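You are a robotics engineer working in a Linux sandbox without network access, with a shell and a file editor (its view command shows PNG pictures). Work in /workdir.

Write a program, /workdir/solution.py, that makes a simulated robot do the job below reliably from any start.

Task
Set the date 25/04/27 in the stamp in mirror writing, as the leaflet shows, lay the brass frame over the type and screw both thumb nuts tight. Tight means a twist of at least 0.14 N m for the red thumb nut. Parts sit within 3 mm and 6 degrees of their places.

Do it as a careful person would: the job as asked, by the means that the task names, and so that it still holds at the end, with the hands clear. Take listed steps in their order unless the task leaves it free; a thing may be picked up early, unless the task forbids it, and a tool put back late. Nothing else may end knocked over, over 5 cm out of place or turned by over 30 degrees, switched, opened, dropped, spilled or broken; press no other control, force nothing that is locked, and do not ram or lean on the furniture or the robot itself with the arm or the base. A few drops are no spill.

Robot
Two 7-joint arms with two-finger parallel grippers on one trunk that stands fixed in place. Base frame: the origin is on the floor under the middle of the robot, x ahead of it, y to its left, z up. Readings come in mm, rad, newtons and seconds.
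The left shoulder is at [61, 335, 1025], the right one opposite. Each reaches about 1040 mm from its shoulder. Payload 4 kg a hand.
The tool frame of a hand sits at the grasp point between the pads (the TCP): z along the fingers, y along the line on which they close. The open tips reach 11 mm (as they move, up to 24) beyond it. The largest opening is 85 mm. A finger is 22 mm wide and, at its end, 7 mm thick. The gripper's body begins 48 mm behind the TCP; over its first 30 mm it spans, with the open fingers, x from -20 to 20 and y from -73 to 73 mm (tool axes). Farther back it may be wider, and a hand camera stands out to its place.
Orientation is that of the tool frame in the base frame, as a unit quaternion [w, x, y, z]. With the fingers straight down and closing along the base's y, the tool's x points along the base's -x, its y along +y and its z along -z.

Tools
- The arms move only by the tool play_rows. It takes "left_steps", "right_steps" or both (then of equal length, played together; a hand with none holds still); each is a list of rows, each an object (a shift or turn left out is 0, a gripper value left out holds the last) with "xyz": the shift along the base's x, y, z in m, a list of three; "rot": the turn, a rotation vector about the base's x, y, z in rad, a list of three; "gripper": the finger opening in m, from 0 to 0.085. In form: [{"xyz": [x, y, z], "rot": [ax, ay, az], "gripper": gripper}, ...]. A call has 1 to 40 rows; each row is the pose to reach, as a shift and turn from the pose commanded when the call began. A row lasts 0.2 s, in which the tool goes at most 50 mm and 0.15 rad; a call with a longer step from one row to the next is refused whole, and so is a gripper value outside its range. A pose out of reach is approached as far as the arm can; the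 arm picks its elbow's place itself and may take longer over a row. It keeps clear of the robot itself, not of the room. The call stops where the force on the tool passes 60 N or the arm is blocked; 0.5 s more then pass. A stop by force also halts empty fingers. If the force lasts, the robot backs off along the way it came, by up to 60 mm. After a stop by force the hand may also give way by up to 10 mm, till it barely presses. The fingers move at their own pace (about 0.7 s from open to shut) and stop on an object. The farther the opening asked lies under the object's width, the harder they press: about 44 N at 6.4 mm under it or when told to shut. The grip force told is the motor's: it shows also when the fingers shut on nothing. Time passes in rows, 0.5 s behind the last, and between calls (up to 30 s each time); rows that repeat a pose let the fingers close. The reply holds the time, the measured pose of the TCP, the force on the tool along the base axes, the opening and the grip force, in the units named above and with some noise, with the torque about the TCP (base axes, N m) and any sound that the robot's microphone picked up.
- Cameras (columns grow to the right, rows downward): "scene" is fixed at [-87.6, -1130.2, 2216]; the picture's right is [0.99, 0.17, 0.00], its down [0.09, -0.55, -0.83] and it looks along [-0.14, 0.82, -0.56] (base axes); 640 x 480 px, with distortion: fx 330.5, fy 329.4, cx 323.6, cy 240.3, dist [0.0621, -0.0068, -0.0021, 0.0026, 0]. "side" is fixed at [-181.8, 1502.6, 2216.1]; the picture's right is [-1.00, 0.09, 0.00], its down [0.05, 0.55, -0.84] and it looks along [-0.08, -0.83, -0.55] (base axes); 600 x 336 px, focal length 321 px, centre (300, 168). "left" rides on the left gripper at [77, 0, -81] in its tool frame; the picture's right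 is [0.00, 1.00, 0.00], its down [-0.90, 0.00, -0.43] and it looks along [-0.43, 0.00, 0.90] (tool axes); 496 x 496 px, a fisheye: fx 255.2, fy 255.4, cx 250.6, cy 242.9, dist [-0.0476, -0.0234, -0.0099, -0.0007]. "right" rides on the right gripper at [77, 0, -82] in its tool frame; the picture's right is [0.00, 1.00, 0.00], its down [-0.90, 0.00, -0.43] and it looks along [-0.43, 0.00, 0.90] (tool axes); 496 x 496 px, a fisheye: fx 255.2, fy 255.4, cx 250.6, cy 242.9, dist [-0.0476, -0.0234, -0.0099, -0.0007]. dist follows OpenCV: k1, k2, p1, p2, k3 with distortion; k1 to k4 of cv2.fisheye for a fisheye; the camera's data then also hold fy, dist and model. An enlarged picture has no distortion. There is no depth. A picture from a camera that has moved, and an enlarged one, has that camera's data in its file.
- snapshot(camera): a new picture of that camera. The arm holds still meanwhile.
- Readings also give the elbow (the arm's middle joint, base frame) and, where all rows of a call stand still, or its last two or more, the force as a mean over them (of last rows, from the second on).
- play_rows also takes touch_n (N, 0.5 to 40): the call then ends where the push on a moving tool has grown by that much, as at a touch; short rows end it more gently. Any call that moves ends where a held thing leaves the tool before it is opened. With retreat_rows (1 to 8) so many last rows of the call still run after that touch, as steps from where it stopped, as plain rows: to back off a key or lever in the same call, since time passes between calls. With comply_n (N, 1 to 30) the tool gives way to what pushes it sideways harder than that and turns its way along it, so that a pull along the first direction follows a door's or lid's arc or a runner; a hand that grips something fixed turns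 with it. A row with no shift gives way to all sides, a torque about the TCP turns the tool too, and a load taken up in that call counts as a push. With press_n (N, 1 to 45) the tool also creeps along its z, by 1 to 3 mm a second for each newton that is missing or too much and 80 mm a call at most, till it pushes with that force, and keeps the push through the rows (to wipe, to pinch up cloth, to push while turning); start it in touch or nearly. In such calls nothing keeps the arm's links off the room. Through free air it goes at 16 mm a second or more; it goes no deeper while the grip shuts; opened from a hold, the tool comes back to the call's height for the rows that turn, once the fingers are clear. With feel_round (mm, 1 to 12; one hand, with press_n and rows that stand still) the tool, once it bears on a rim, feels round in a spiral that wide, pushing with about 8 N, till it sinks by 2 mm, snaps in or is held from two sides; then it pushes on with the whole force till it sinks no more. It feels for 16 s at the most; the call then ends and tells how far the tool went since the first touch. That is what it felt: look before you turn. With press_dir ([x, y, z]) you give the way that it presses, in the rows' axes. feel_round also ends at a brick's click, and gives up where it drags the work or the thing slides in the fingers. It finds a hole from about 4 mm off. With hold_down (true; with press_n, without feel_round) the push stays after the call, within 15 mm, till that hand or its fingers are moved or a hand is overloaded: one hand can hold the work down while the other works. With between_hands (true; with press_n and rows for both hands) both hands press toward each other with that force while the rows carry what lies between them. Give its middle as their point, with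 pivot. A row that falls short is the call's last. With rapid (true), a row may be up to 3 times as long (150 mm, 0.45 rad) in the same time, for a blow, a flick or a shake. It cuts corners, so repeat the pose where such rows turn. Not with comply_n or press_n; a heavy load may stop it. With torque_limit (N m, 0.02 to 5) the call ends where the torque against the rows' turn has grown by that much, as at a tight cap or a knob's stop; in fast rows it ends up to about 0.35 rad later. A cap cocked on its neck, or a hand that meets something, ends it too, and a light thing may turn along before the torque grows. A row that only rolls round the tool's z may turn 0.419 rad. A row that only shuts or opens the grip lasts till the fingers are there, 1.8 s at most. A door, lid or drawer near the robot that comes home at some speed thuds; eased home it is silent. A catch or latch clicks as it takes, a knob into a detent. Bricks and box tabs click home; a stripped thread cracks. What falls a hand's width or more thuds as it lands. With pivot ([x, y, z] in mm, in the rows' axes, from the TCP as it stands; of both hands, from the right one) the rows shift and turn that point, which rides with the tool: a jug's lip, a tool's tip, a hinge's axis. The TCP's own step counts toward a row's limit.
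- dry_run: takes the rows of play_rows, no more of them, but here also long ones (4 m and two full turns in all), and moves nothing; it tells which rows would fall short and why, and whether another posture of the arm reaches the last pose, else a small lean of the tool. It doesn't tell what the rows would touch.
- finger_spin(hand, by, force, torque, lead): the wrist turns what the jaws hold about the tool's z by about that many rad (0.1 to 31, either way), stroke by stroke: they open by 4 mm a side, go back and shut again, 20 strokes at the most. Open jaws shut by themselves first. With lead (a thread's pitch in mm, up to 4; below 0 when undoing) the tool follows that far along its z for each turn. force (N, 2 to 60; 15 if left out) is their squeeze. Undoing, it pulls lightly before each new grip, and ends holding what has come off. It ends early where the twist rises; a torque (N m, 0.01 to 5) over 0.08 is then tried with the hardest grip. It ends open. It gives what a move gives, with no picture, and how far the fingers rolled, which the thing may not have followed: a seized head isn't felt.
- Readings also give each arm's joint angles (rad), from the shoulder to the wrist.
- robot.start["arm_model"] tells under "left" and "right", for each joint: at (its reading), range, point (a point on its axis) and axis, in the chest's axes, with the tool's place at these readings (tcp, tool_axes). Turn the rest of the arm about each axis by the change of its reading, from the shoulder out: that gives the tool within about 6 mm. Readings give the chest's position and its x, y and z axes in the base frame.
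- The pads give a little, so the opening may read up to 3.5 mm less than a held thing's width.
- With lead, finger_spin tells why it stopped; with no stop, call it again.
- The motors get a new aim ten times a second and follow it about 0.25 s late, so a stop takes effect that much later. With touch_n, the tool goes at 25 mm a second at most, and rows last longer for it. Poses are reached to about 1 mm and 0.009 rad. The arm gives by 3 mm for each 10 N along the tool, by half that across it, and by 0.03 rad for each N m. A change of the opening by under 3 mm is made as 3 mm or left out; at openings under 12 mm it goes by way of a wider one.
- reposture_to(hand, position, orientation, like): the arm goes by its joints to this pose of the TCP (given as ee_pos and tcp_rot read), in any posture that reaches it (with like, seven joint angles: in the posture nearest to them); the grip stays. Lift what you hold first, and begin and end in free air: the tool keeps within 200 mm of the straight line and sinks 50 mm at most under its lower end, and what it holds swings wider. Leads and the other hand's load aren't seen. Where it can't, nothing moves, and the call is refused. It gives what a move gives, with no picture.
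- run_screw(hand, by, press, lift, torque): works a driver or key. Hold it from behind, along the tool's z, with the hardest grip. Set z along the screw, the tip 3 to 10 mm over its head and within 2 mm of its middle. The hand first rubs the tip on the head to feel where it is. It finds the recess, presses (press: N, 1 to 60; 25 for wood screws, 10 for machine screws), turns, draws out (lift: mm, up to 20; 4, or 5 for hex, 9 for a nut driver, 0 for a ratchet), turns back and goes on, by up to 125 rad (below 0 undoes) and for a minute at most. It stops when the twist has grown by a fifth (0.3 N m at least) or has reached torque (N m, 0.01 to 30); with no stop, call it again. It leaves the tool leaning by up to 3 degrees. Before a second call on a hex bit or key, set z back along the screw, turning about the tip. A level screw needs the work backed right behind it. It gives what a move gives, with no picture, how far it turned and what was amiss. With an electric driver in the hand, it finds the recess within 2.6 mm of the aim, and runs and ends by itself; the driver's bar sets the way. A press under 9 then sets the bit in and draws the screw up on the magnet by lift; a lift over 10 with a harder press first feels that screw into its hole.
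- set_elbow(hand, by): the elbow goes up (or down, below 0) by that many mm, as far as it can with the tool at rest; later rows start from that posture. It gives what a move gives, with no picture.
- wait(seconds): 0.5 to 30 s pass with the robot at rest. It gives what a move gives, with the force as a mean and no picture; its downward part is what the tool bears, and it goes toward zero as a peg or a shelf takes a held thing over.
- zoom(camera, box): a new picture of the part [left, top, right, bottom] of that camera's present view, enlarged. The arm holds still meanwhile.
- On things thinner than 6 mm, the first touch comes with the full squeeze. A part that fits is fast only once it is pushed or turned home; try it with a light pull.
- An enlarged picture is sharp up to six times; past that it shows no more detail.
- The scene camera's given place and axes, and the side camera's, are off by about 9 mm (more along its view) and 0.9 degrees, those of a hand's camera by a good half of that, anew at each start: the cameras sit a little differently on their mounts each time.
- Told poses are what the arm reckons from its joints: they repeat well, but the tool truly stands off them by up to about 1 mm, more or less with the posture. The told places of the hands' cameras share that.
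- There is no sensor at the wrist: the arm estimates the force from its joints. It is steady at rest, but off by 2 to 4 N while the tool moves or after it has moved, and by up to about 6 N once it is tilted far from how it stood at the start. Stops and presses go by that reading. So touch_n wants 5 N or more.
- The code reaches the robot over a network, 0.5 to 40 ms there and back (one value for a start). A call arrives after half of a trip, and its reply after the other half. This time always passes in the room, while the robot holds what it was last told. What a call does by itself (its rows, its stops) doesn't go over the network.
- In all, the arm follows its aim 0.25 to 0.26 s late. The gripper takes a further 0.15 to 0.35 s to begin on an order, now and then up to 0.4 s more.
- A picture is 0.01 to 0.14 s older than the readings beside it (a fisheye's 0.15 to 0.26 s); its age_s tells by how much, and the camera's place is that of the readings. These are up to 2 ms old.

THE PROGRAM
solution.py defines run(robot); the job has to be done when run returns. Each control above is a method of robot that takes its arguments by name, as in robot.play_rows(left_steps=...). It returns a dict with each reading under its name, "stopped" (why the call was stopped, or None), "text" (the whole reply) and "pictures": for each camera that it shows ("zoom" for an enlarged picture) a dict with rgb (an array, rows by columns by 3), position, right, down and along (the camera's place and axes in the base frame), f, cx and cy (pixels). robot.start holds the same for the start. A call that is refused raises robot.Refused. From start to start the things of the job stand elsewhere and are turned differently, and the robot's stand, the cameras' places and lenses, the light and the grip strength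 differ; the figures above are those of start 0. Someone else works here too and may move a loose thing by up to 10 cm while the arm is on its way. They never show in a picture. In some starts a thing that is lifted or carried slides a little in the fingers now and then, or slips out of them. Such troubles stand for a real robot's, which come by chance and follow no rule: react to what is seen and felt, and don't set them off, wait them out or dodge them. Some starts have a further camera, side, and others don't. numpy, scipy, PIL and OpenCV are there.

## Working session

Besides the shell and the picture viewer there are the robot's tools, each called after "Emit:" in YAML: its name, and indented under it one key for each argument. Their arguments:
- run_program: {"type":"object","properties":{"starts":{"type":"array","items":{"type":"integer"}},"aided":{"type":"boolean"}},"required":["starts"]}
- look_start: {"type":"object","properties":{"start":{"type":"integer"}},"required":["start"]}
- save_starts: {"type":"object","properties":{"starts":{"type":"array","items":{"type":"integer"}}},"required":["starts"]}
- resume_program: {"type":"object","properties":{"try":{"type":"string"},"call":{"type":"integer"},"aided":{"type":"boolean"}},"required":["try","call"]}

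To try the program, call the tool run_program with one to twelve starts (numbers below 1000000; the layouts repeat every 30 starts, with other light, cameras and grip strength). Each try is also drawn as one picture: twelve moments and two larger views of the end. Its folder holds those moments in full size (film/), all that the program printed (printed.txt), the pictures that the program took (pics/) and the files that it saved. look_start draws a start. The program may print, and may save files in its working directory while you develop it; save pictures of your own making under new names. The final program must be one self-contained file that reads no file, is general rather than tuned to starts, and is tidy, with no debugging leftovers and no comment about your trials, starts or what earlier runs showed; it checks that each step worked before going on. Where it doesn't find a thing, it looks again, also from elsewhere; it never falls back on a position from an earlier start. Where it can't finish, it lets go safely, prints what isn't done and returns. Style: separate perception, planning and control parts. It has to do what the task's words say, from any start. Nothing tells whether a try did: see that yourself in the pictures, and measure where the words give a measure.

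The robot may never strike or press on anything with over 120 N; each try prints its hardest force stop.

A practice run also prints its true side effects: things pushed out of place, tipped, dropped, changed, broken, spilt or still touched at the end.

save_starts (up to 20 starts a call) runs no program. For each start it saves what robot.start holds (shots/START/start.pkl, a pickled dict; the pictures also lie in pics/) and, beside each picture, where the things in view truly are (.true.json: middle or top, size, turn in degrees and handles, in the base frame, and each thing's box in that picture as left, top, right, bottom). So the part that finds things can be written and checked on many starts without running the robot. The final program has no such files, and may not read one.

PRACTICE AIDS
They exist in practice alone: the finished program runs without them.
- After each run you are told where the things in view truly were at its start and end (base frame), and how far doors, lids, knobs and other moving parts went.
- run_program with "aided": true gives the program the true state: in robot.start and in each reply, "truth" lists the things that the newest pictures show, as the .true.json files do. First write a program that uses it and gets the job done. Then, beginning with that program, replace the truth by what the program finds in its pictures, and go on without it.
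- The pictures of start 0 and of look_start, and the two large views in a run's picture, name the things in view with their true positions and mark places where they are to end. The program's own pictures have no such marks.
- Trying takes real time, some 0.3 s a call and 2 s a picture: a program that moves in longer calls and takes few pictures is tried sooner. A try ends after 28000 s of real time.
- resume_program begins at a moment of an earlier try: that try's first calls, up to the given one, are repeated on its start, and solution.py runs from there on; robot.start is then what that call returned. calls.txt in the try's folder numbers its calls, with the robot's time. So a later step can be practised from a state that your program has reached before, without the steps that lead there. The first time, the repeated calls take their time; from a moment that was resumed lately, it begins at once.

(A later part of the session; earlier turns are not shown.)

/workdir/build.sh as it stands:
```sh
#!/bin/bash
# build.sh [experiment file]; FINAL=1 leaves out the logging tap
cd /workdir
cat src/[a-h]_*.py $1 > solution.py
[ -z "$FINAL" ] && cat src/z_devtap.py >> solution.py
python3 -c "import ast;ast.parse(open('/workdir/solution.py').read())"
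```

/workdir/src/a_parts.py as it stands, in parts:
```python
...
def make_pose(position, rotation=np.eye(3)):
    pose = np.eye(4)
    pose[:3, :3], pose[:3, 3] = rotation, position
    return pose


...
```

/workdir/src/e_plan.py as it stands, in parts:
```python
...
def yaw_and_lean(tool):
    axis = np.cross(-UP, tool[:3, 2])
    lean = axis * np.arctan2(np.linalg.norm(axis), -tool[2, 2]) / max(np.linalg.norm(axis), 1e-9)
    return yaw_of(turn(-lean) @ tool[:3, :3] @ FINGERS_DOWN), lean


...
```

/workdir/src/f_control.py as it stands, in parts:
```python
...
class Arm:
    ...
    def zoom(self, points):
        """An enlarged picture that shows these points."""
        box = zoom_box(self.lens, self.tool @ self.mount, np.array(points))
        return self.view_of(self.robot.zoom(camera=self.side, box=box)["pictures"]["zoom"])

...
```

```bash
cd /workdir && ls runs runs/006_start11 runs/006_start11/pics | head -120; grep -v "^  #" runs/006_start11/printed.txt | head -120
```

```text
runs:
003_start0
004_start11
005_start11
006_start11

runs/006_start11:
calls.txt
film
film.png
log.pkl
pics
printed.txt
solution.py

runs/006_start11/pics:
000_left.json
000_left.png
000_right.json
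000_right.png
000_scene.json
000_scene.png
000_side.json
000_side.png
002_zoom.json
002_zoom.png
003_zoom.json
003_zoom.png
004_zoom.json
004_zoom.png
007_zoom.json
007_zoom.png
012_zoom.json
012_zoom.png
024_zoom.json
024_zoom.png
026_zoom.json
026_zoom.png
031_zoom.json
031_zoom.png
043_zoom.json
043_zoom.png
046_zoom.json
046_zoom.png
051_zoom.json
051_zoom.png
063_zoom.json
063_zoom.png
065_zoom.json
065_zoom.png
070_zoom.json
070_zoom.png
082_zoom.json
082_zoom.png
085_zoom.json
085_zoom.png
090_zoom.json
090_zoom.png
102_zoom.json
102_zoom.png
104_zoom.json
104_zoom.png
109_zoom.json
109_zoom.png
121_zoom.json
121_zoom.png
123_zoom.json
123_zoom.png
128_zoom.json
128_zoom.png
139_zoom.json
139_zoom.png
142_zoom.json
142_zoom.png
146_zoom.json
146_zoom.png
158_zoom.json
158_zoom.png
160_zoom.json
160_zoom.png
169_zoom.json
169_zoom.png
177_zoom.json
177_zoom.png
182_zoom.json
182_zoom.png
185_zoom.json
185_zoom.png
193_zoom.json
193_zoom.png
201_zoom.json
201_zoom.png
204_zoom.json
204_zoom.png
cal [-1.92  1.32  4.5  -0.55 -0.54  0.19] 0.99
holder [415.48 593.19 753.33   0.     0.   -46.  ] 0.99581589958159
type two [265.07 601.41 758.88  -0.     0.   -44.41] 0.9824561403508771
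held [  -2.82    0.     10.11 -179.96    0.11 -179.89] [  -3.03    0.01   10.11 -179.96    0.29 -179.9 ] 0.8333333333333334
holder [415.84 593.18 753.45   0.     0.   -45.96] 0.8888888888888888 72
goal [ 457.56  550.04  794.58 -179.96   -0.29  134.14]
lower True -9.576809418479684
seated [64.26 -1.39 18.47  0.   -0.    0.  ] 0.5666666666666667
type five [171.91 614.45 759.03  -0.     0.   -44.39] 0.9827586206896551
held [  -2.18    0.      9.97  179.89    0.04 -179.77] [  -2.06    0.05    9.92  179.9     0.12 -179.79] 0.84375
holder [416.11 593.6  753.49   0.     0.   -45.84] 0.890625 64
goal [445.99 562.73 794.41 179.9   -0.11 134.37]
lower True -9.41328418764715
seated [45.63  0.58 19.84  0.   -0.    0.1 ] 0.9117647058823529
type slash [253.13 534.79 758.89  -0.     0.   -44.53] 1.0
held [ -2.64   0.    10.31 179.74  -0.02 179.61] [ -2.82  -0.    10.29 179.76   0.09 179.66] 0.9
holder [416.43 593.61 753.57   0.     0.   -45.65] 0.8405797101449275 69
goal [433.33 576.29 794.86 179.76  -0.09 134.01]
lower True -9.864685671127631
seated [26.96  1.34 20.36 -0.   -0.    0.32] 0.7058823529411765
type zero [211.09 654.38 758.94  -0.     0.   -44.46] 0.9649122807017544
held [ -2.62   0.    10.86 180.    -0.   179.94] [  -2.41   -0.     10.88 -179.99    0.18  179.96] 0.75
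holder [416.38 593.67 753.63   0.     0.   -45.62] 0.7972972972972973 74
goal [ 421.01  588.94  795.52 -179.99   -0.18  134.34]
lower True -9.615093273803609
seated [10.35 -1.69 18.5   0.   -0.    0.08] 0.5666666666666667
type four [346.39 521.26 759.03  -0.     0.   -44.42] 0.9824561403508771
held [  -1.91    0.     10.28 -179.53   -0.07 -179.48] [  -1.74   -0.11   10.23 -179.56    0.08 -179.51] 0.90625
holder [416.34 593.78 753.58   0.     0.   -45.69] 0.8082191780821918 73
goal [ 408.97  601.58  794.81 -179.56   -0.08  134.8 ]
lower True -9.81315350163743
seated [-8.22  0.3  20.1   0.   -0.    0.47] 0.8823529411764706
type slash [280.48 508.36 759.     0.     0.   -44.49] 1.0
held [  -2.08    0.      9.71  179.98   -0.36 -179.92] [  -1.89   -0.02    9.77  179.97   -0.09 -179.92] 0.84375
holder [416.61 593.8  753.77   0.     0.   -45.73] 0.7571428571428571 70
goal [396.44 614.5  794.54 179.97   0.09 134.35]
lower True -9.842714947647892
seated [-24.76   1.79  17.02   0.     0.     0.35] 0.7666666666666667
type two [291.76 574.81 759.    -0.     0.   -44.49] 0.9824561403508771
held [  -2.07    0.     10.39 -179.87    0.32  179.97] [  -2.69   -0.02   10.44 -179.87    0.51  179.96] 0.7333333333333333
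holder [417.15 594.25 753.84   0.     0.   -45.54] 0.7666666666666667 60
goal [ 383.84  628.25  795.31 -179.87   -0.51  134.42]
lower False -9.805121724291439
seated [-43.67   1.08  18.75  -0.    -0.     0.47] 0.8666666666666667
type seven [198.52 587.84 759.13  -0.     0.   -44.67] 0.9824561403508771
held [  -2.89    0.     10.39  179.97   -0.36 -179.74] [  -2.96    0.02   10.46  179.98   -0.11 -179.74] 0.8
holder [416.7  594.19 753.96   0.     0.   -45.55] 0.8 55
goal [370.47 641.26 795.41 179.98   0.11 134.71]
lower True -10.01242341020486
seated [-60.96   1.58  17.07   0.     0.     0.59] 0.7666666666666667
frame [478.82 391.18 735.22   0.     0.   -41.96] 0.8571428571428571
held [ -0.13  -0.48  16.28 179.85  -0.07 179.86] [  0.02  -0.03  16.4  179.91  -0.34 179.88] 0.8962264150943396
holder [415.98 593.76 753.85   0.     0.   -45.77] 0.9824561403508771 57
lower True 20.951703707577963
frame laid [ 0.41  0.89  7.01 -0.14  0.51 -0.19] 0.8409090909090909
nut [525.19 590.11 731.92   0.     0.   131.  ] 0.7
held [  -0.51   -0.82   14.98 -179.54    0.16    3.46] [  -0.29    0.12   15.   -179.54    0.16    3.46] 0.603448275862069
goal [478.06 529.99 798.59 180.     0.   134.23]
lower True -4.991468268104427
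time_s: 239.2
left_ee_pos: [477.7, 531.9, 793.6]
left_tcp_rot: [0.001, -0.139, 0.99, 0.001]
left_wrist_force: [-1.4, -1.9, 2.0]
left_mean force: [-1.53, -1.83, 1.42]
left_ft_torque: [0.07, -0.16, 0.06]
left_gripper_width: 31.6
left_gripper_force: 0.0
left_joint angles: [-0.977, 0.897, -0.874, 1.758, 0.86, 0.915, 2.585]
left_elbow: [235.9, 605.1, 1291.1]
right_ee_pos: [371.6, 53.0, 1048.0]
right_tcp_rot: [0.0, -0.001, 1.0, 0.0]
right_wrist_force: [-1.4, -0.8, -1.8]
right_mean force: [-1.34, -0.79, -1.75]
right_ft_torque: [0.38, -0.32, -0.06]
right_gripper_width: 85.2
right_gripper_force: 0.0
right_joint angles: [0.909, 0.449, 0.04, 1.271, -0.017, 1.422, 2.272]
right_elbow: [175.9, -188.9, 1404.0]
chest position: [-0.1, -0.1, 1024.8]
chest axes: [[1.0, 0.0, 0.0], [0.0, 1.0, 0.0001], [0.0, -0.0001, 1.0]]
fingers rolled: 6.283
strokes: 5
```

```bash
cd /workdir && grep "^  #" runs/006_start11/printed.txt | cut -c1-330 | sed -n '1,45p;140,180p'
```

```text
  #1 t=2.8 play_rows {'left_steps': 11} p=[415.7, 592.7, 833.4] F=[-0.4, -1.3, 0.9] T=[0.22, -0.01, -0.06] w=85.2 g=0.0 j=[-0.46, 0.59, 0.26, 1.83, -0.2, 0.75, -1.51] 
  #2 zoom {'camera': 'left', 'box': [94, 267, 183, 395]}
  #3 zoom {'camera': 'left', 'box': [316, 266, 406, 395]}
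  #4 zoom {'camera': 'left', 'box': [214, 88, 292, 346]}
  #5 t=6.3 play_rows {'left_steps': 10} p=[263.3, 602.8, 791.2] F=[-1.2, -1.9, -0.3] T=[0.15, -0.05, 0.16] w=30.4 g=0.0 j=[-0.79, 0.53, 0.19, 2.2, -0.24, 0.43, -1.19] 
  #6 zoom {'camera': 'left', 'box': [219, 237, 286, 302]}
  #7 t=7.7 play_rows {'left_steps': 4} p=[263.0, 603.3, 769.0] F=[-0.9, 0.2, 0.8] T=[-0.01, -0.12, 0.13] w=30.4 g=0.0 j=[-0.81, 0.59, 0.17, 2.21, -0.26, 0.36, -1.17] 
  #8 t=9.0 play_rows {'left_steps': 1} p=[263.0, 603.3, 769.0] F=[-0.9, 0.2, 0.9] T=[0.01, -0.12, 0.13] w=16.7 g=23.4 j=[-0.81, 0.59, 0.17, 2.21, -0.26, 0.36, -1.17] 
  #9 t=12.8 play_rows {'left_steps': 16} p=[458.1, 550.0, 801.6] F=[-1.9, -0.9, 0.3] T=[0.03, -0.19, 0.06] w=16.7 g=22.7 j=[-0.35, 0.67, 0.24, 1.81, -0.24, 0.69, -1.62] 
  #10 zoom {'camera': 'left', 'box': [214, 193, 290, 325]}
  #11 t=13.8 play_rows {'left_steps': 2} p=[457.4, 550.7, 798.8] F=[-2.7, -0.6, -1.1] T=[0.01, -0.43, 0.06] w=16.7 g=22.9 j=[-0.34, 0.67, 0.25, 1.81, -0.24, 0.69, -1.62] 
  #12 t=14.7 play_rows {'left_steps': 2} p=[457.1, 548.8, 796.6] F=[-1.4, -1.7, 0.5] T=[0.19, -0.17, 0.16] w=16.7 g=22.9 j=[-0.34, 0.68, 0.25, 1.82, -0.24, 0.68, -1.62] 
  #13 t=15.6 play_rows {'left_steps': 2} p=[458.1, 550.8, 796.7] F=[-2.4, 0.0, 0.8] T=[-0.07, -0.36, 0.02] w=16.7 g=23.1 j=[-0.34, 0.68, 0.25, 1.81, -0.24, 0.68, -1.62] 
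  #14 t=16.5 play_rows {'left_steps': 2} p=[457.1, 549.9, 796.9] F=[-2.2, -1.8, 0.4] T=[0.3, -0.21, -0.06] w=16.7 g=22.6 j=[-0.34, 0.68, 0.25, 1.82, -0.24, 0.68, -1.61] 
  #15 t=17.5 play_rows {'left_steps': 2} p=[458.1, 549.3, 795.8] F=[-1.0, -0.6, 0.5] T=[0.08, 0.01, 0.0] w=16.7 g=22.9 j=[-0.34, 0.68, 0.25, 1.82, -0.24, 0.68, -1.62] 
  #16 t=18.4 play_rows {'left_steps': 2} p=[458.1, 550.8, 796.7] F=[-2.1, 0.0, 1.0] T=[-0.07, -0.17, 0.01] w=16.7 g=22.9 j=[-0.34, 0.68, 0.25, 1.81, -0.24, 0.68, -1.62] 
  #17 t=21.4 play_rows {'left_steps': 14, 'touch_n': 5.0} p=[457.9, 550.3, 785.0] F=[-2.0, -0.2, -0.4] T=[0.0, -0.17, 0.14] w=16.7 g=22.8 j=[-0.34, 0.7, 0.24, 1.82, -0.25, 0.65, -1.61] stopped in row 13 (left hand): the force on the tool changed by as much as was asked; the commanded pose now lies on the row's line, as far along
  #18 t=22.4 play_rows {'left_steps': 1} p=[457.9, 550.3, 785.0] F=[-2.1, 0.0, -0.5] T=[-0.02, -0.19, 0.15] w=26.0 g=0.1 j=[-0.34, 0.7, 0.24, 1.82, -0.25, 0.65, -1.61] 
  #19 t=23.9 play_rows {'left_steps': 5} p=[457.2, 550.3, 820.0] F=[-0.3, -1.5, 0.1] T=[0.14, 0.2, -0.15] w=26.0 g=0.1 j=[-0.32, 0.63, 0.27, 1.8, -0.23, 0.74, -1.63] 
  #20 zoom {'camera': 'left', 'box': [214, 199, 293, 288]}
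  #21 t=27.3 play_rows {'left_steps': 14} p=[170.6, 616.9, 791.7] F=[-1.5, -0.8, 0.8] T=[0.04, -0.17, -0.01] w=30.1 g=0.0 j=[-1.05, 0.49, 0.2, 2.3, -0.26, 0.37, -0.9] 
  #22 zoom {'camera': 'left', 'box': [219, 237, 286, 301]}
  #23 t=28.7 play_rows {'left_steps': 4} p=[169.9, 615.6, 768.9] F=[-1.4, -1.1, 0.6] T=[0.16, -0.16, 0.08] w=30.1 g=0.0 j=[-1.1, 0.56, 0.15, 2.32, -0.3, 0.28, -0.86] 
  #24 t=29.8 play_rows {'left_steps': 1} p=[169.9, 615.5, 769.0] F=[-1.4, -1.1, 0.7] T=[0.13, -0.14, 0.08] w=16.7 g=23.2 j=[-1.1, 0.56, 0.15, 2.32, -0.3, 0.28, -0.86] 
  #25 t=34.1 play_rows {'left_steps': 19} p=[446.0, 562.8, 801.2] F=[-1.7, 0.3, 0.4] T=[-0.15, -0.12, 0.05] w=16.7 g=22.9 j=[-0.37, 0.66, 0.27, 1.83, -0.27, 0.68, -1.55] 
  #26 zoom {'camera': 'left', 'box': [213, 193, 290, 325]}
  #27 t=35.1 play_rows {'left_steps': 2} p=[445.8, 562.9, 798.2] F=[-1.1, 0.0, 0.4] T=[-0.1, -0.1, 0.09] w=16.7 g=22.6 j=[-0.36, 0.67, 0.28, 1.83, -0.26, 0.68, -1.56] 
  #28 t=36.1 play_rows {'left_steps': 2} p=[445.7, 562.6, 797.0] F=[-1.4, -0.6, 0.2] T=[0.02, -0.15, 0.07] w=16.7 g=22.4 j=[-0.36, 0.67, 0.28, 1.83, -0.27, 0.67, -1.56] 
  #29 t=37.0 play_rows {'left_steps': 2} p=[446.1, 563.0, 796.0] F=[-1.3, -0.1, 0.6] T=[-0.01, -0.15, 0.05] w=16.7 g=23.2 j=[-0.36, 0.67, 0.27, 1.83, -0.27, 0.67, -1.56] 
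  #30 t=37.9 play_rows {'left_steps': 2} p=[446.1, 562.4, 796.6] F=[-1.8, 0.7, -0.6] T=[-0.15, -0.23, -0.02] w=16.7 g=22.5 j=[-0.37, 0.67, 0.26, 1.83, -0.27, 0.67, -1.55] 
  #31 t=38.8 play_rows {'left_steps': 2} p=[446.2, 562.5, 796.6] F=[-1.1, -0.9, 0.7] T=[0.14, -0.09, 0.11] w=16.7 g=23.4 j=[-0.36, 0.67, 0.28, 1.83, -0.27, 0.67, -1.56] 
  #32 t=39.8 play_rows {'left_steps': 2} p=[445.7, 563.2, 795.6] F=[-0.5, -1.1, 1.4] T=[0.14, -0.09, 0.1] w=16.7 g=22.7 j=[-0.37, 0.67, 0.27, 1.83, -0.28, 0.67, -1.55] 
  #33 t=42.6 play_rows {'left_steps': 13, 'touch_n': 5.0} p=[445.9, 563.5, 785.0] F=[-1.7, -2.6, -0.1] T=[0.27, -0.29, 0.15] w=16.7 g=22.9 j=[-0.37, 0.7, 0.26, 1.84, -0.28, 0.64, -1.54] stopped in row 11 (left hand): the force on the tool changed by as much as was asked; the commanded pose now lies on the row's line, as far alon
  #34 t=43.7 play_rows {'left_steps': 1} p=[445.9, 563.5, 785.0] F=[-1.9, -2.5, -0.7] T=[0.28, -0.32, 0.15] w=26.0 g=0.0 j=[-0.37, 0.7, 0.26, 1.84, -0.28, 0.64, -1.54] 
  #35 t=45.2 play_rows {'left_steps': 5} p=[445.3, 563.3, 820.0] F=[-0.6, -1.0, -0.5] T=[0.07, -0.05, -0.06] w=26.0 g=0.0 j=[-0.35, 0.63, 0.29, 1.82, -0.26, 0.73, -1.56] 
  #36 zoom {'camera': 'left', 'box': [214, 197, 293, 287]}
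  #37 t=48.0 play_rows {'left_steps': 11} p=[251.4, 536.3, 790.9] F=[-1.3, -0.7, 1.6] T=[0.07, 0.04, 0.12] w=30.1 g=0.0 j=[-0.64, 0.47, 0.24, 2.38, -0.34, 0.33, -1.2] 
  #38 zoom {'camera': 'left', 'box': [220, 237, 287, 302]}
  #39 t=49.4 play_rows {'left_steps': 4} p=[251.0, 536.5, 769.0] F=[-0.5, -1.1, -0.4] T=[0.13, 0.0, 0.13] w=30.1 g=0.0 j=[-0.71, 0.54, 0.16, 2.4, -0.38, 0.22, -1.15] 
  #40 t=50.7 play_rows {'left_steps': 1} p=[251.5, 536.9, 769.2] F=[-1.9, -1.5, -0.3] T=[0.19, -0.24, 0.11] w=16.7 g=22.8 j=[-0.71, 0.54, 0.16, 2.4, -0.38, 0.22, -1.14] 
  #41 t=54.2 play_rows {'left_steps': 15} p=[433.5, 575.8, 801.5] F=[0.5, -1.3, 1.3] T=[0.07, 0.23, 0.03] w=16.7 g=22.3 j=[-0.37, 0.66, 0.31, 1.84, -0.29, 0.68, -1.49] 
  #42 zoom {'camera': 'left', 'box': [214, 194, 291, 325]}
  #43 t=55.2 play_rows {'left_steps': 2} p=[432.7, 576.4, 799.2] F=[-0.6, -0.8, 0.1] T=[0.07, 0.07, 0.0] w=16.7 g=22.7 j=[-0.38, 0.66, 0.3, 1.85, -0.3, 0.67, -1.48] 
  #44 t=56.1 play_rows {'left_steps': 2} p=[433.5, 576.1, 797.3] F=[-1.6, -0.9, 1.6] T=[0.09, -0.06, -0.04] w=16.7 g=22.9 j=[-0.39, 0.66, 0.28, 1.85, -0.29, 0.66, -1.49] 
  #45 t=57.1 play_rows {'left_steps': 2} p=[433.7, 576.1, 797.2] F=[-1.8, -1.1, -0.2] T=[0.09, -0.08, -0.06] w=16.7 g=22.9 j=[-0.38, 0.67, 0.3, 1.85, -0.28, 0.66, -1.51] 
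  #140 t=174.6 play_rows {'left_steps': 1} p=[479.0, 391.6, 751.5] F=[-1.4, -0.7, 1.9] T=[0.17, 0.14, -0.07] w=36.0 g=22.6 j=[0.07, 0.74, 0.32, 1.95, -0.44, 0.52, -1.85] 
  #141 t=178.3 play_rows {'left_steps': 16} p=[388.4, 566.4, 800.4] F=[-0.9, 0.1, -0.5] T=[-0.05, -0.04, 0.16] w=36.0 g=22.3 j=[-0.38, 0.61, 0.35, 1.99, -0.34, 0.61, -1.39] 
  #142 zoom {'camera': 'left', 'box': [197, 67, 382, 296]}
  #143 t=179.9 play_rows {'left_steps': 5} p=[416.0, 593.9, 801.5] F=[-1.2, -1.5, -2.9] T=[0.26, -0.07, 0.13] w=36.0 g=22.6 j=[-0.41, 0.65, 0.34, 1.86, -0.35, 0.67, -1.38] 
  #144 t=181.0 play_rows {'left_steps': 3} p=[415.5, 593.4, 797.2] F=[-0.3, -1.7, -0.4] T=[0.27, -0.05, 0.09] w=36.0 g=22.8 j=[-0.42, 0.67, 0.34, 1.86, -0.35, 0.67, -1.38] 
  #145 t=181.9 play_rows {'left_steps': 2} p=[416.2, 594.0, 796.5] F=[0.0, -0.4, -0.6] T=[-0.09, 0.05, 0.09] w=36.0 g=22.9 j=[-0.4, 0.67, 0.35, 1.86, -0.35, 0.67, -1.39] 
  #146 t=182.9 play_rows {'left_steps': 2} p=[416.1, 594.2, 796.9] F=[-0.6, -1.5, -1.5] T=[0.12, -0.01, 0.07] w=36.0 g=23.3 j=[-0.42, 0.67, 0.34, 1.86, -0.35, 0.67, -1.37] 
  #147 t=183.8 play_rows {'left_steps': 2} p=[416.0, 594.1, 796.3] F=[-0.9, -0.3, -1.2] T=[0.02, -0.02, 0.03] w=36.0 g=22.7 j=[-0.42, 0.66, 0.34, 1.87, -0.35, 0.66, -1.37] 
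  #148 t=184.7 play_rows {'left_steps': 2} p=[415.7, 593.3, 796.9] F=[-2.2, -1.4, -1.7] T=[0.25, -0.08, 0.04] w=36.0 g=22.7 j=[-0.4, 0.67, 0.35, 1.86, -0.34, 0.67, -1.38] 
  #149 zoom {'camera': 'left', 'box': [196, 69, 311, 332]}
  #150 t=186.0 play_rows {'left_steps': 16, 'touch_n': 5.0} p=[415.9, 593.7, 796.2] F=[-1.8, -0.8, -0.3] T=[0.02, -0.18, 0.04] w=36.0 g=23.2 j=[-0.41, 0.67, 0.34, 1.86, -0.35, 0.67, -1.38] stopped in row 4 (left hand): the force on the tool changed by as much as was asked; the commanded pose now lies on the row's line, as far al
  #151 t=187.1 play_rows {'left_steps': 3} p=[415.9, 593.7, 796.6] F=[-1.8, -0.6, -0.7] T=[0.0, -0.12, 0.05] w=36.0 g=23.1 j=[-0.41, 0.67, 0.34, 1.86, -0.35, 0.67, -1.38] 
  #152 t=188.3 play_rows {'left_steps': 1} p=[415.4, 593.2, 797.2] F=[-0.7, -0.2, -0.3] T=[-0.01, 0.07, -0.05] w=46.5 g=0.1 j=[-0.41, 0.66, 0.34, 1.86, -0.35, 0.67, -1.38] 
  #153 t=190.0 play_rows {'left_steps': 6} p=[415.7, 592.8, 857.4] F=[-1.7, -0.3, 0.6] T=[-0.01, -0.11, -0.01] w=46.5 g=0.0 j=[-0.37, 0.56, 0.4, 1.81, -0.29, 0.83, -1.43] 
  #154 zoom {'camera': 'left', 'box': [217, 90, 290, 339]}
  #155 t=192.2 play_rows {'left_steps': 8} p=[525.0, 590.4, 772.0] F=[-2.2, -0.6, 1.0] T=[0.07, -0.3, -0.07] w=36.3 g=0.0 j=[-0.3, 0.86, 0.36, 1.54, -0.38, 0.82, -1.54] 
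  #156 zoom {'camera': 'left', 'box': [221, 234, 287, 298]}
  #157 t=194.0 play_rows {'left_steps': 6} p=[525.1, 589.5, 747.2] F=[-2.6, -1.7, 0.7] T=[0.11, -0.22, 0.15] w=36.3 g=0.0 j=[-0.3, 0.9, 0.35, 1.54, -0.39, 0.77, -1.53] 
  #158 t=194.9 play_rows {'left_steps': 2} p=[525.6, 591.0, 747.5] F=[-1.0, -0.7, 0.3] T=[0.07, 0.1, 0.05] w=36.3 g=0.1 j=[-0.31, 0.9, 0.35, 1.54, -0.39, 0.77, -1.52] 
  #159 t=195.8 play_rows {'left_steps': 2} p=[525.5, 589.3, 747.3] F=[-0.5, -0.9, 0.6] T=[0.14, 0.1, 0.11] w=36.3 g=0.0 j=[-0.31, 0.9, 0.34, 1.54, -0.39, 0.77, -1.52] 
  #160 t=196.8 play_rows {'left_steps': 2} p=[524.7, 590.1, 747.2] F=[-1.9, -1.6, -0.4] T=[0.23, -0.17, 0.11] w=36.3 g=0.1 j=[-0.31, 0.9, 0.35, 1.55, -0.4, 0.77, -1.52] 
  #161 t=197.7 play_rows {'left_steps': 2} p=[524.8, 590.1, 747.3] F=[-2.1, -1.5, -0.3] T=[0.24, -0.18, 0.1] w=36.3 g=0.1 j=[-0.31, 0.9, 0.35, 1.55, -0.4, 0.77, -1.52] 
  #162 t=199.0 play_rows {'left_steps': 1} p=[525.3, 591.0, 746.9] F=[-3.1, -3.0, 0.1] T=[0.39, -0.39, 0.02] w=20.8 g=22.6 j=[-0.31, 0.9, 0.35, 1.55, -0.4, 0.75, -1.52] 
  #163 t=201.9 play_rows {'left_steps': 12} p=[477.9, 529.2, 804.6] F=[-1.1, -1.3, 0.8] T=[0.25, -0.02, 0.14] w=20.8 g=22.9 j=[-0.21, 0.69, 0.37, 1.78, -0.34, 0.74, -1.59] 
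  #164 zoom {'camera': 'left', 'box': [199, 227, 308, 334]}
  #165 t=203.1 play_rows {'left_steps': 3} p=[478.2, 530.7, 801.2] F=[-1.3, -1.1, 1.3] T=[0.17, -0.09, 0.04] w=20.8 g=22.9 j=[-0.21, 0.69, 0.37, 1.79, -0.35, 0.72, -1.59] 
  #166 t=204.0 play_rows {'left_steps': 2} p=[478.2, 529.3, 801.3] F=[-0.8, -2.9, 0.6] T=[0.33, 0.0, 0.12] w=20.8 g=23.2 j=[-0.2, 0.69, 0.36, 1.79, -0.35, 0.72, -1.59] 
  #167 t=205.0 play_rows {'left_steps': 2} p=[477.7, 530.2, 800.4] F=[-1.6, -2.0, 0.5] T=[0.34, -0.11, 0.1] w=20.8 g=23.0 j=[-0.22, 0.7, 0.36, 1.78, -0.35, 0.73, -1.57] 
  #168 t=205.9 play_rows {'left_steps': 2} p=[478.5, 530.6, 800.3] F=[-0.9, -0.3, 0.1] T=[0.01, -0.05, 0.0] w=20.8 g=23.0 j=[-0.21, 0.7, 0.36, 1.79, -0.35, 0.72, -1.58] 
  #169 t=206.8 play_rows {'left_steps': 2} p=[478.3, 529.3, 800.6] F=[-1.0, -0.5, -0.6] T=[0.01, 0.02, 0.09] w=20.8 g=22.7 j=[-0.21, 0.7, 0.36, 1.78, -0.35, 0.73, -1.59] 
  #170 t=210.0 play_rows {'left_steps': 19, 'touch_n': 5.0} p=[477.7, 528.9, 793.6] F=[-1.2, -1.6, 0.7] T=[0.34, -0.06, 0.17] w=20.8 g=22.2 j=[-0.21, 0.71, 0.36, 1.79, -0.35, 0.71, -1.59] stopped in row 13 (left hand): the force on the tool changed by as much as was asked; the commanded pose now lies on the row's line, as far al
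  #171 zoom {'camera': 'left', 'box': [199, 227, 308, 334]}
  #172 t=239.2 finger_spin {'hand': 'left', 'by': 6.28, 'lead': 1.0} p=[477.7, 531.9, 793.6] F=[-1.4, -1.9, 2.0] T=[0.07, -0.16, 0.06] w=31.6 g=0.0 j=[-0.98, 0.9, -0.87, 1.76, 0.86, 0.92, 2.58] fingers rolled: 6.283 strokes: 5
  #173 zoom {'camera': 'left', 'box': [199, 227, 308, 334]}
```

```bash
cd /workdir && cat mont.py; tail -30 runs/006_start11/calls.txt | cut -c1-200; P=runs/006_start11/pics; python3 mont.py pics/m.png 4 1 $P/012_zoom.png $P/024_zoom.png $P/158_zoom.png $P/169_zoom.png $P/177_zoom.png $P/182_zoom.png $P/193_zoom.png $P/201_zoom.png $P/204_zoom.png
```

```text
import sys
from PIL import Image, ImageDraw
out=sys.argv[1]; cols=int(sys.argv[2]); sc=float(sys.argv[3]); fs=sys.argv[4:]
ims=[Image.open(f).convert('RGB') for f in fs]
ims=[i.resize((int(i.width*sc),int(i.height*sc)),Image.LANCZOS) for i in ims]
w=max(i.width for i in ims);h=max(i.height for i in ims)
W=Image.new('RGB',(w*cols,h*((len(ims)+cols-1)//cols)))
for k,i in enumerate(ims):
    ImageDraw.Draw(i).text((2,2),fs[k].split('/')[-1],fill=(255,255,0))
    W.paste(i,((k%cols)*w,(k//cols)*h))
W.save(out)
144 181.0 s play_rows
145 181.9 s play_rows
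146 182.9 s play_rows
147 183.8 s play_rows
148 184.7 s play_rows
149 184.8 s zoom
150 186.0 s play_rows
151 187.1 s play_rows
152 188.3 s play_rows
153 190.0 s play_rows
154 190.0 s zoom
155 192.2 s play_rows
156 192.2 s zoom
157 194.0 s play_rows
158 194.9 s play_rows
159 195.8 s play_rows
160 196.8 s play_rows
161 197.7 s play_rows
162 199.0 s play_rows
163 201.9 s play_rows
164 202.0 s zoom
165 203.1 s play_rows
166 204.0 s play_rows
167 205.0 s play_rows
168 205.9 s play_rows
169 206.8 s play_rows
170 210.0 s play_rows
171 210.0 s zoom
172 239.2 s finger_spin
173 239.2 s zoom
```

View /workdir/pics/m.png

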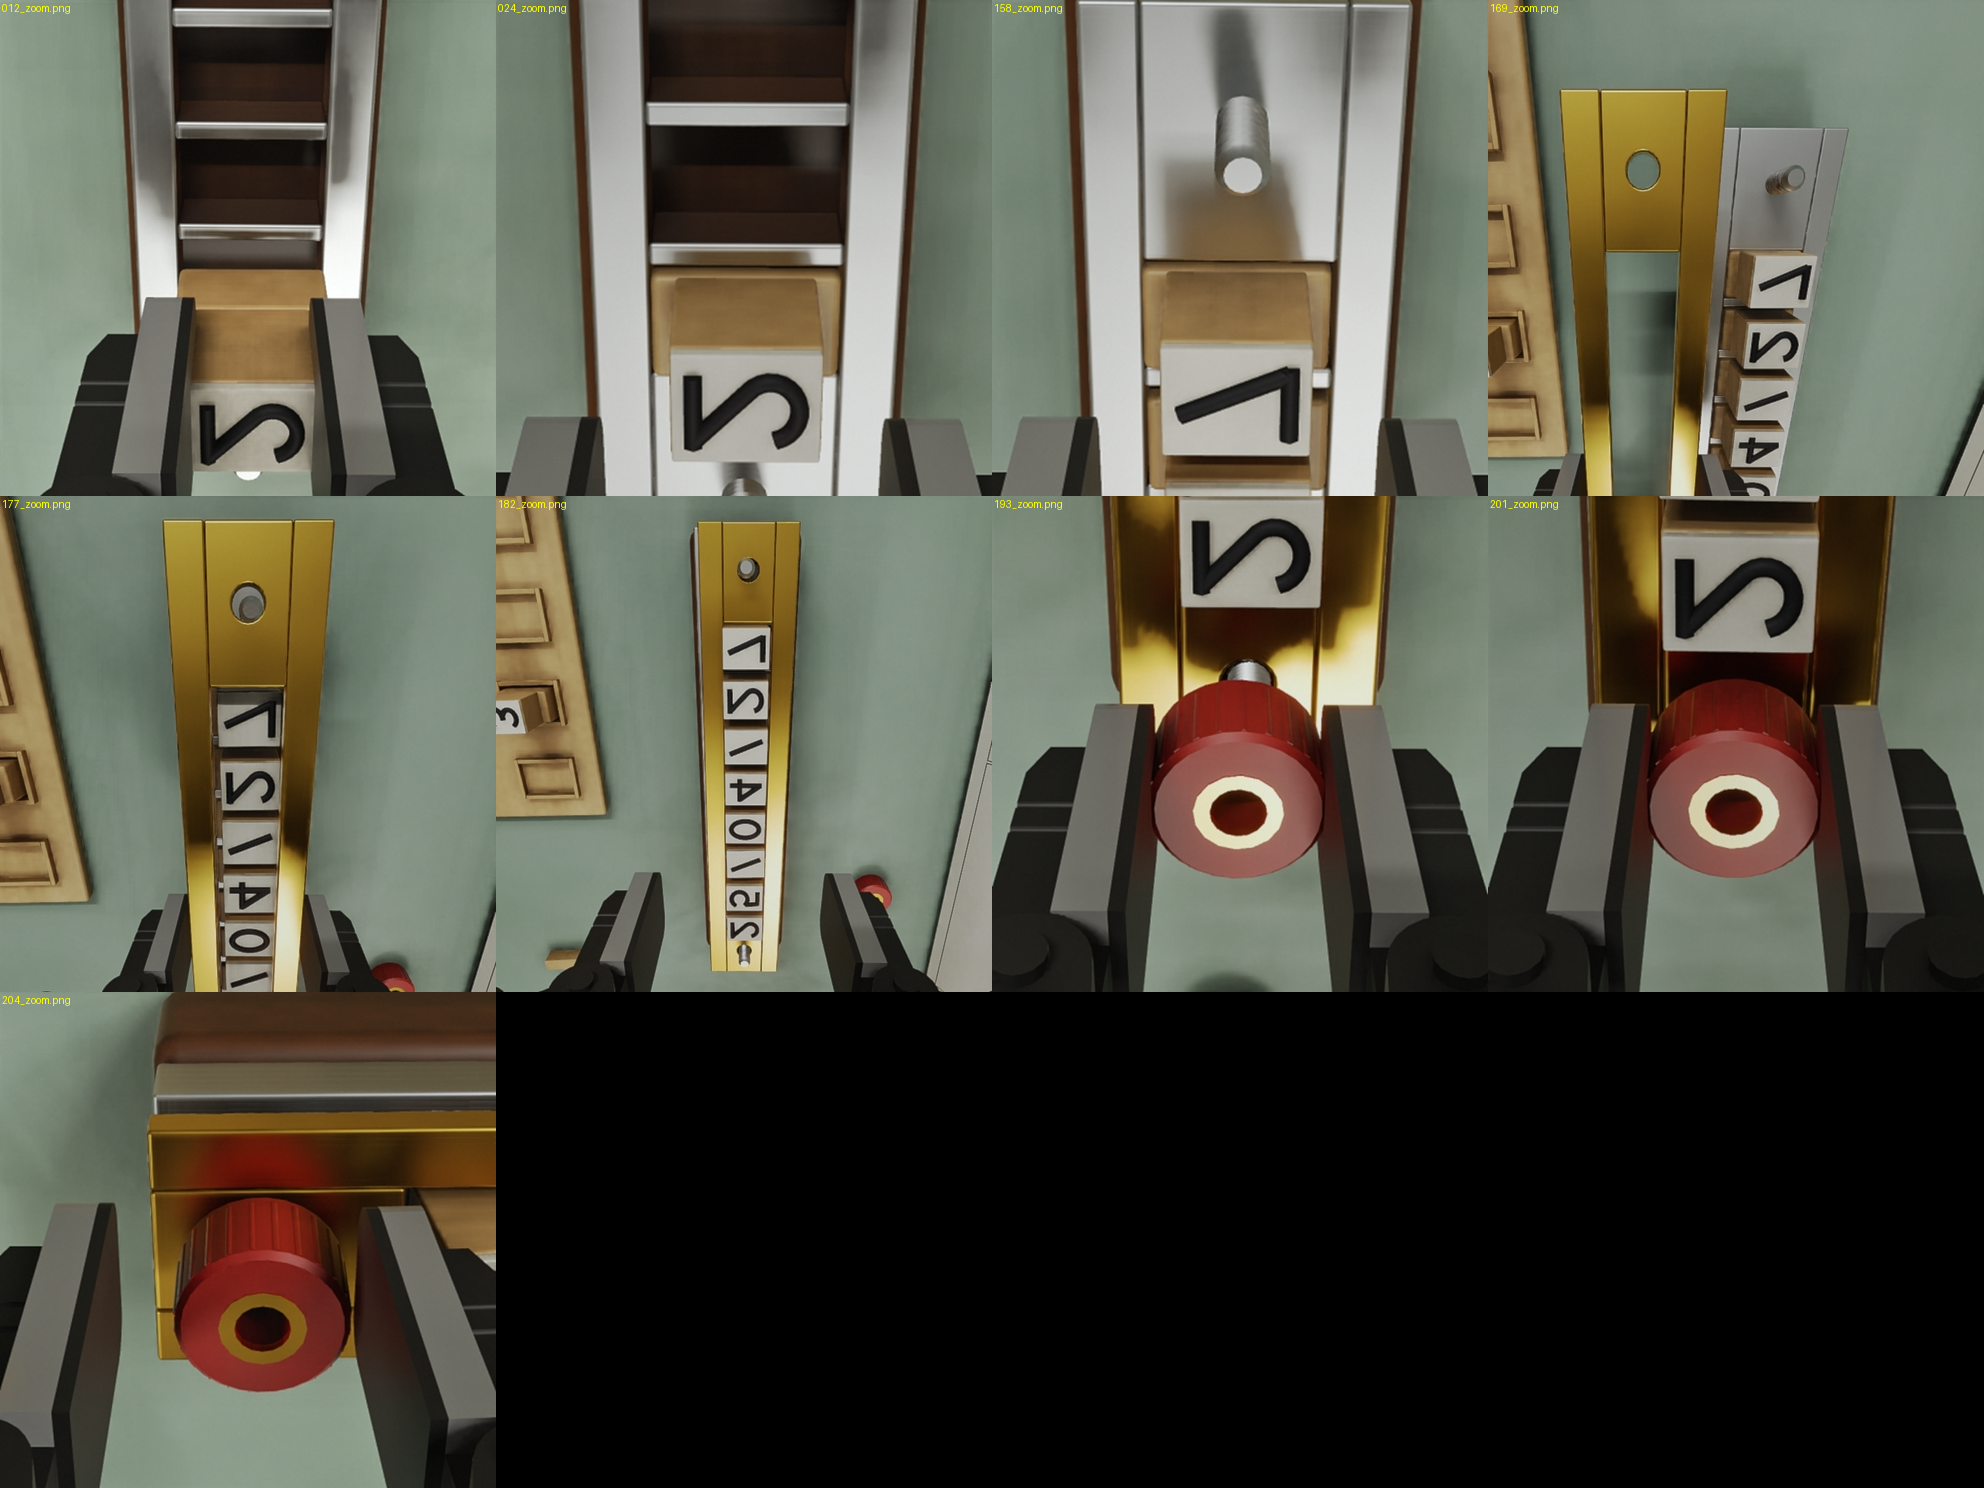

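View /workdir/runs/006_start11/film.png

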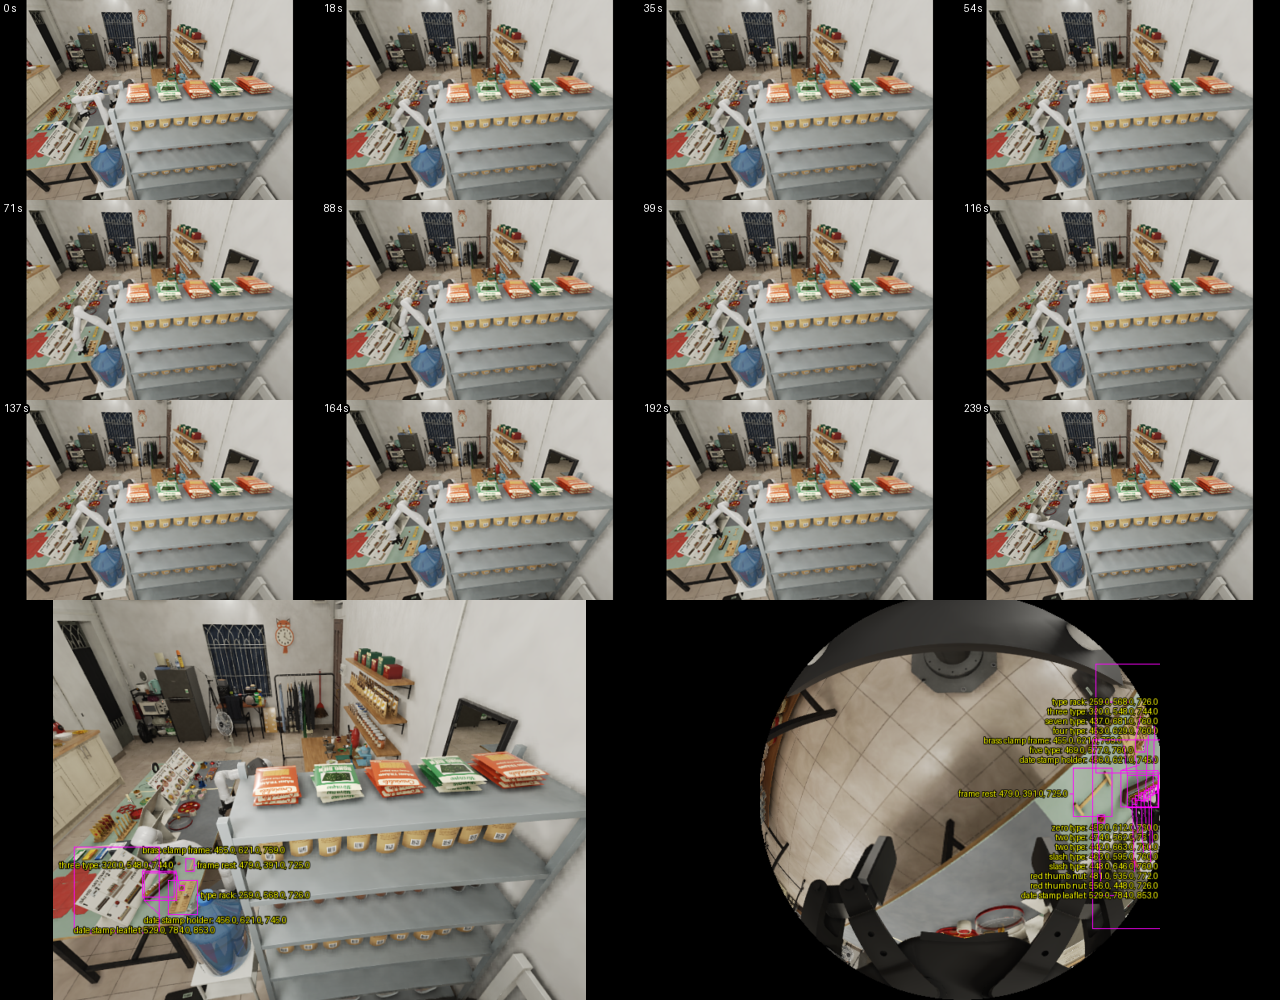

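```bash
cd /workdir && cat > exp2.py <<'EOF'
def run(robot):
    side='left'
    r=robot.start
    def tool(r):
        w,x,y,z=r['left_tcp_rot'];return make_pose(r['left_ee_pos'],Rotation.from_quat([x,y,z,w]).as_matrix())
    def truth(r):
        for t in r.get('truth',[]):
            if t['name'] in('date stamp holder','red thumb nut','brass clamp frame'): print('   ',t['name'],t['centre'],t['yaw'])
    A=0.48
    def rot(a,z=0,g=None):
        d={'rot':[0,0,a],'xyz':[0,0,z/1000]}
        if g is not None:d['gripper']=g/1000
        return d
    box=[199,227,308,334]
    r=robot.play_rows(left_steps=[rot(-A/2),rot(-A),rot(-A)],press_n=6)
    for k in range(14):
        r=robot.play_rows(left_steps=[rot(0,g=27),rot(2*A/3),rot(4*A/3),rot(2*A),rot(2*A),rot(2*A,g=0)])
        r=robot.play_rows(left_steps=[rot(-2*A*i/4) for i in (1,2,3,4,4)],press_n=6)
        print('yaw',np.degrees(yaw_and_lean(tool(r))[0]))
        if k%3==1:
            truth(robot.zoom(camera='left',box=box))
EOF
./build.sh exp2.py
```

```text
(no output)
```

Emit:
resume_program:
  try: "006_start11"
  call: 171
  aided: true

```text
start 11: the program ran to its end; ended at 292 s after 34 calls; force stops 0; side effects: stamp frame is still touched; stamp nut1 is still touched; picture: runs/007_start11/film.png
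truly, at the start (base frame, mm): date stamp holder middle [416.0, 593.0, 745.0], turned -46.0 degrees; zero type middle [211.0, 655.0, 744.0], turned -44.0 degrees; two type middle [265.0, 601.0, 744.0], turned -44.0 degrees; two type middle [293.0, 575.0, 744.0], turned -44.0 degrees; four type middle [347.0, 521.0, 744.0], turned -44.0 degrees; five type middle [172.0, 615.0, 744.0], turned -44.0 degrees; seven type middle [199.0, 588.0, 744.0], turned -44.0 degrees; slash type middle [253.0, 535.0, 744.0], turned -44.0 degrees; slash type middle [280.0, 508.0, 744.0], turned -44.0 degrees; brass clamp frame middle [479.0, 391.0, 732.0], turned -42.0 degrees; red thumb nut middle [525.0, 590.0, 726.0], turned 131.0 degrees; red thumb nut middle [556.0, 448.0, 726.0], turned 80.0 degrees; frame rest middle [479.0, 391.0, 725.0], turned -42.0 degrees; three type middle [320.0, 548.0, 744.0], turned -44.0 degrees; eight type middle [226.0, 561.0, 744.0], turned -44.0 degrees; type rack middle [259.0, 568.0, 726.0], turned -44.0 degrees
truly, at the end (base frame, mm): date stamp holder middle [416.0, 594.0, 745.0], turned -46.0 degrees; zero type middle [423.0, 588.0, 760.0], turned -46.0 degrees; two type middle [460.0, 549.0, 760.0], turned -45.0 degrees; two type middle [385.0, 626.0, 760.0], turned -46.0 degrees; four type middle [410.0, 601.0, 760.0], turned -46.0 degrees; five type middle [448.0, 562.0, 760.0], turned -46.0 degrees; seven type middle [373.0, 639.0, 760.0], turned -46.0 degrees; slash type middle [435.0, 575.0, 760.0], turned -46.0 degrees; slash type middle [398.0, 613.0, 760.0], turned -46.0 degrees; brass clamp frame middle [416.0, 594.0, 759.0], turned -46.0 degrees; red thumb nut middle [478.0, 530.0, 770.0], turned 65.0 degrees; red thumb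 nut middle [556.0, 448.0, 726.0], turned 80.0 degrees; frame rest middle [479.0, 391.0, 725.0], turned -42.0 degrees; three type middle [320.0, 548.0, 744.0], turned -44.0 degrees; type rack middle [259.0, 568.0, 726.0], turned -44.0 degrees; date stamp leaflet middle [529.0, 784.0, 853.0], turned -45.0 degrees
6] F=[-2.5, -1.1, 5.2] T=[0.12, 0.0, 0.12] w=20.8 g=22.5 j=[0.23, 1.02, 1.18, 1.81, -1.07, 1.11, -0.52] 
yaw -72.91442018464856
  #23 t=266.7 play_rows {'left_steps': 6} p=[479.0, 530.1, 784.9] F=[-0.9, -0.5, 7.0] T=[0.17, 0.05, 0.02] w=20.5 g=22.7 j=[0.27, 1.14, 1.34, 1.81, -1.19, 1.26, -1.41] 
  #24 t=268.8 play_rows {'left_steps': 5, 'press_n': 6} p=[478.5, 529.6, 784.7] F=[-2.1, -2.0, 5.7] T=[0.14, -0.02, 0.07] w=20.5 g=22.8 j=[0.23, 1.02, 1.17, 1.81, -1.07, 1.1, -0.53] 
yaw -72.59391789632107
  #25 t=272.3 play_rows {'left_steps': 6} p=[478.5, 530.4, 784.9] F=[-0.6, -1.6, 6.2] T=[0.32, -0.04, 0.05] w=19.5 g=22.9 j=[0.27, 1.13, 1.33, 1.82, -1.18, 1.25, -1.4] 
  #26 t=274.4 play_rows {'left_steps': 5, 'press_n': 6} p=[478.6, 530.3, 784.6] F=[-2.0, 0.4, 7.5] T=[0.03, 0.0, 0.14] w=19.5 g=22.8 j=[0.22, 1.02, 1.16, 1.81, -1.06, 1.1, -0.53] 
yaw -72.91442018464855
  #27 zoom {'camera': 'left', 'box': [199, 227, 308, 334]}
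    date stamp holder [417.0, 594.0, 745.0] -46.0
    brass clamp frame [417.0, 595.0, 759.0] -46.0
    red thumb nut [479.0, 530.0, 771.0] -138.0
    red thumb nut [556.0, 448.0, 726.0] 80.0
  #28 t=278.0 play_rows {'left_steps': 6} p=[479.2, 530.4, 785.0] F=[0.7, -1.0, 6.4] T=[0.28, -0.05, -0.09] w=20.1 g=22.9 j=[0.27, 1.12, 1.32, 1.81, -1.18, 1.24, -1.41] 
  #29 t=280.2 play_rows {'left_steps': 5, 'press_n': 6} p=[478.4, 529.8, 784.5] F=[-1.1, -0.6, 6.0] T=[0.09, -0.12, 0.08] w=19.5 g=23.3 j=[0.22, 1.01, 1.15, 1.81, -1.05, 1.09, -0.54] 
yaw -72.75413505620767
  #30 t=284.1 play_rows {'left_steps': 6} p=[479.0, 530.2, 784.7] F=[-1.1, -1.0, 7.4] T=[0.11, -0.06, 0.11] w=20.5 g=20.7 j=[0.28, 1.16, 1.36, 1.81, -1.21, 1.29, -1.39] 
  #31 t=286.3 play_rows {'left_steps': 5, 'press_n': 6} p=[478.6, 529.5, 784.4] F=[-3.0, -1.0, 5.1] T=[0.12, -0.13, 0.05] w=20.5 g=20.8 j=[0.24, 1.05, 1.21, 1.81, -1.09, 1.14, -0.51] 
yaw -72.59391789632107
  #32 t=290.1 play_rows {'left_steps': 6} p=[478.5, 530.4, 784.8] F=[1.1, -0.1, 7.0] T=[0.21, 0.12, -0.1] w=20.8 g=22.5 j=[0.28, 1.16, 1.36, 1.81, -1.2, 1.28, -1.39] 
  #33 t=292.3 play_rows {'left_steps': 5, 'press_n': 6} p=[478.3, 530.0, 784.6] F=[-0.7, 0.2, 4.6] T=[0.19, 0.02, 0.06] w=20.8 g=23.3 j=[0.24, 1.04, 1.2, 1.81, -1.09, 1.13, -0.51] 
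yaw -72.59391789632105
  #34 zoom {'camera': 'left', 'box': [199, 227, 308, 334]}
    date stamp holder [416.0, 594.0, 745.0] -46.0
    brass clamp frame [416.0, 594.0, 759.0] -46.0
    red thumb nut [478.0, 530.0, 770.0] 65.0
    red thumb nut [556.0, 448.0, 726.0] 80.0
```

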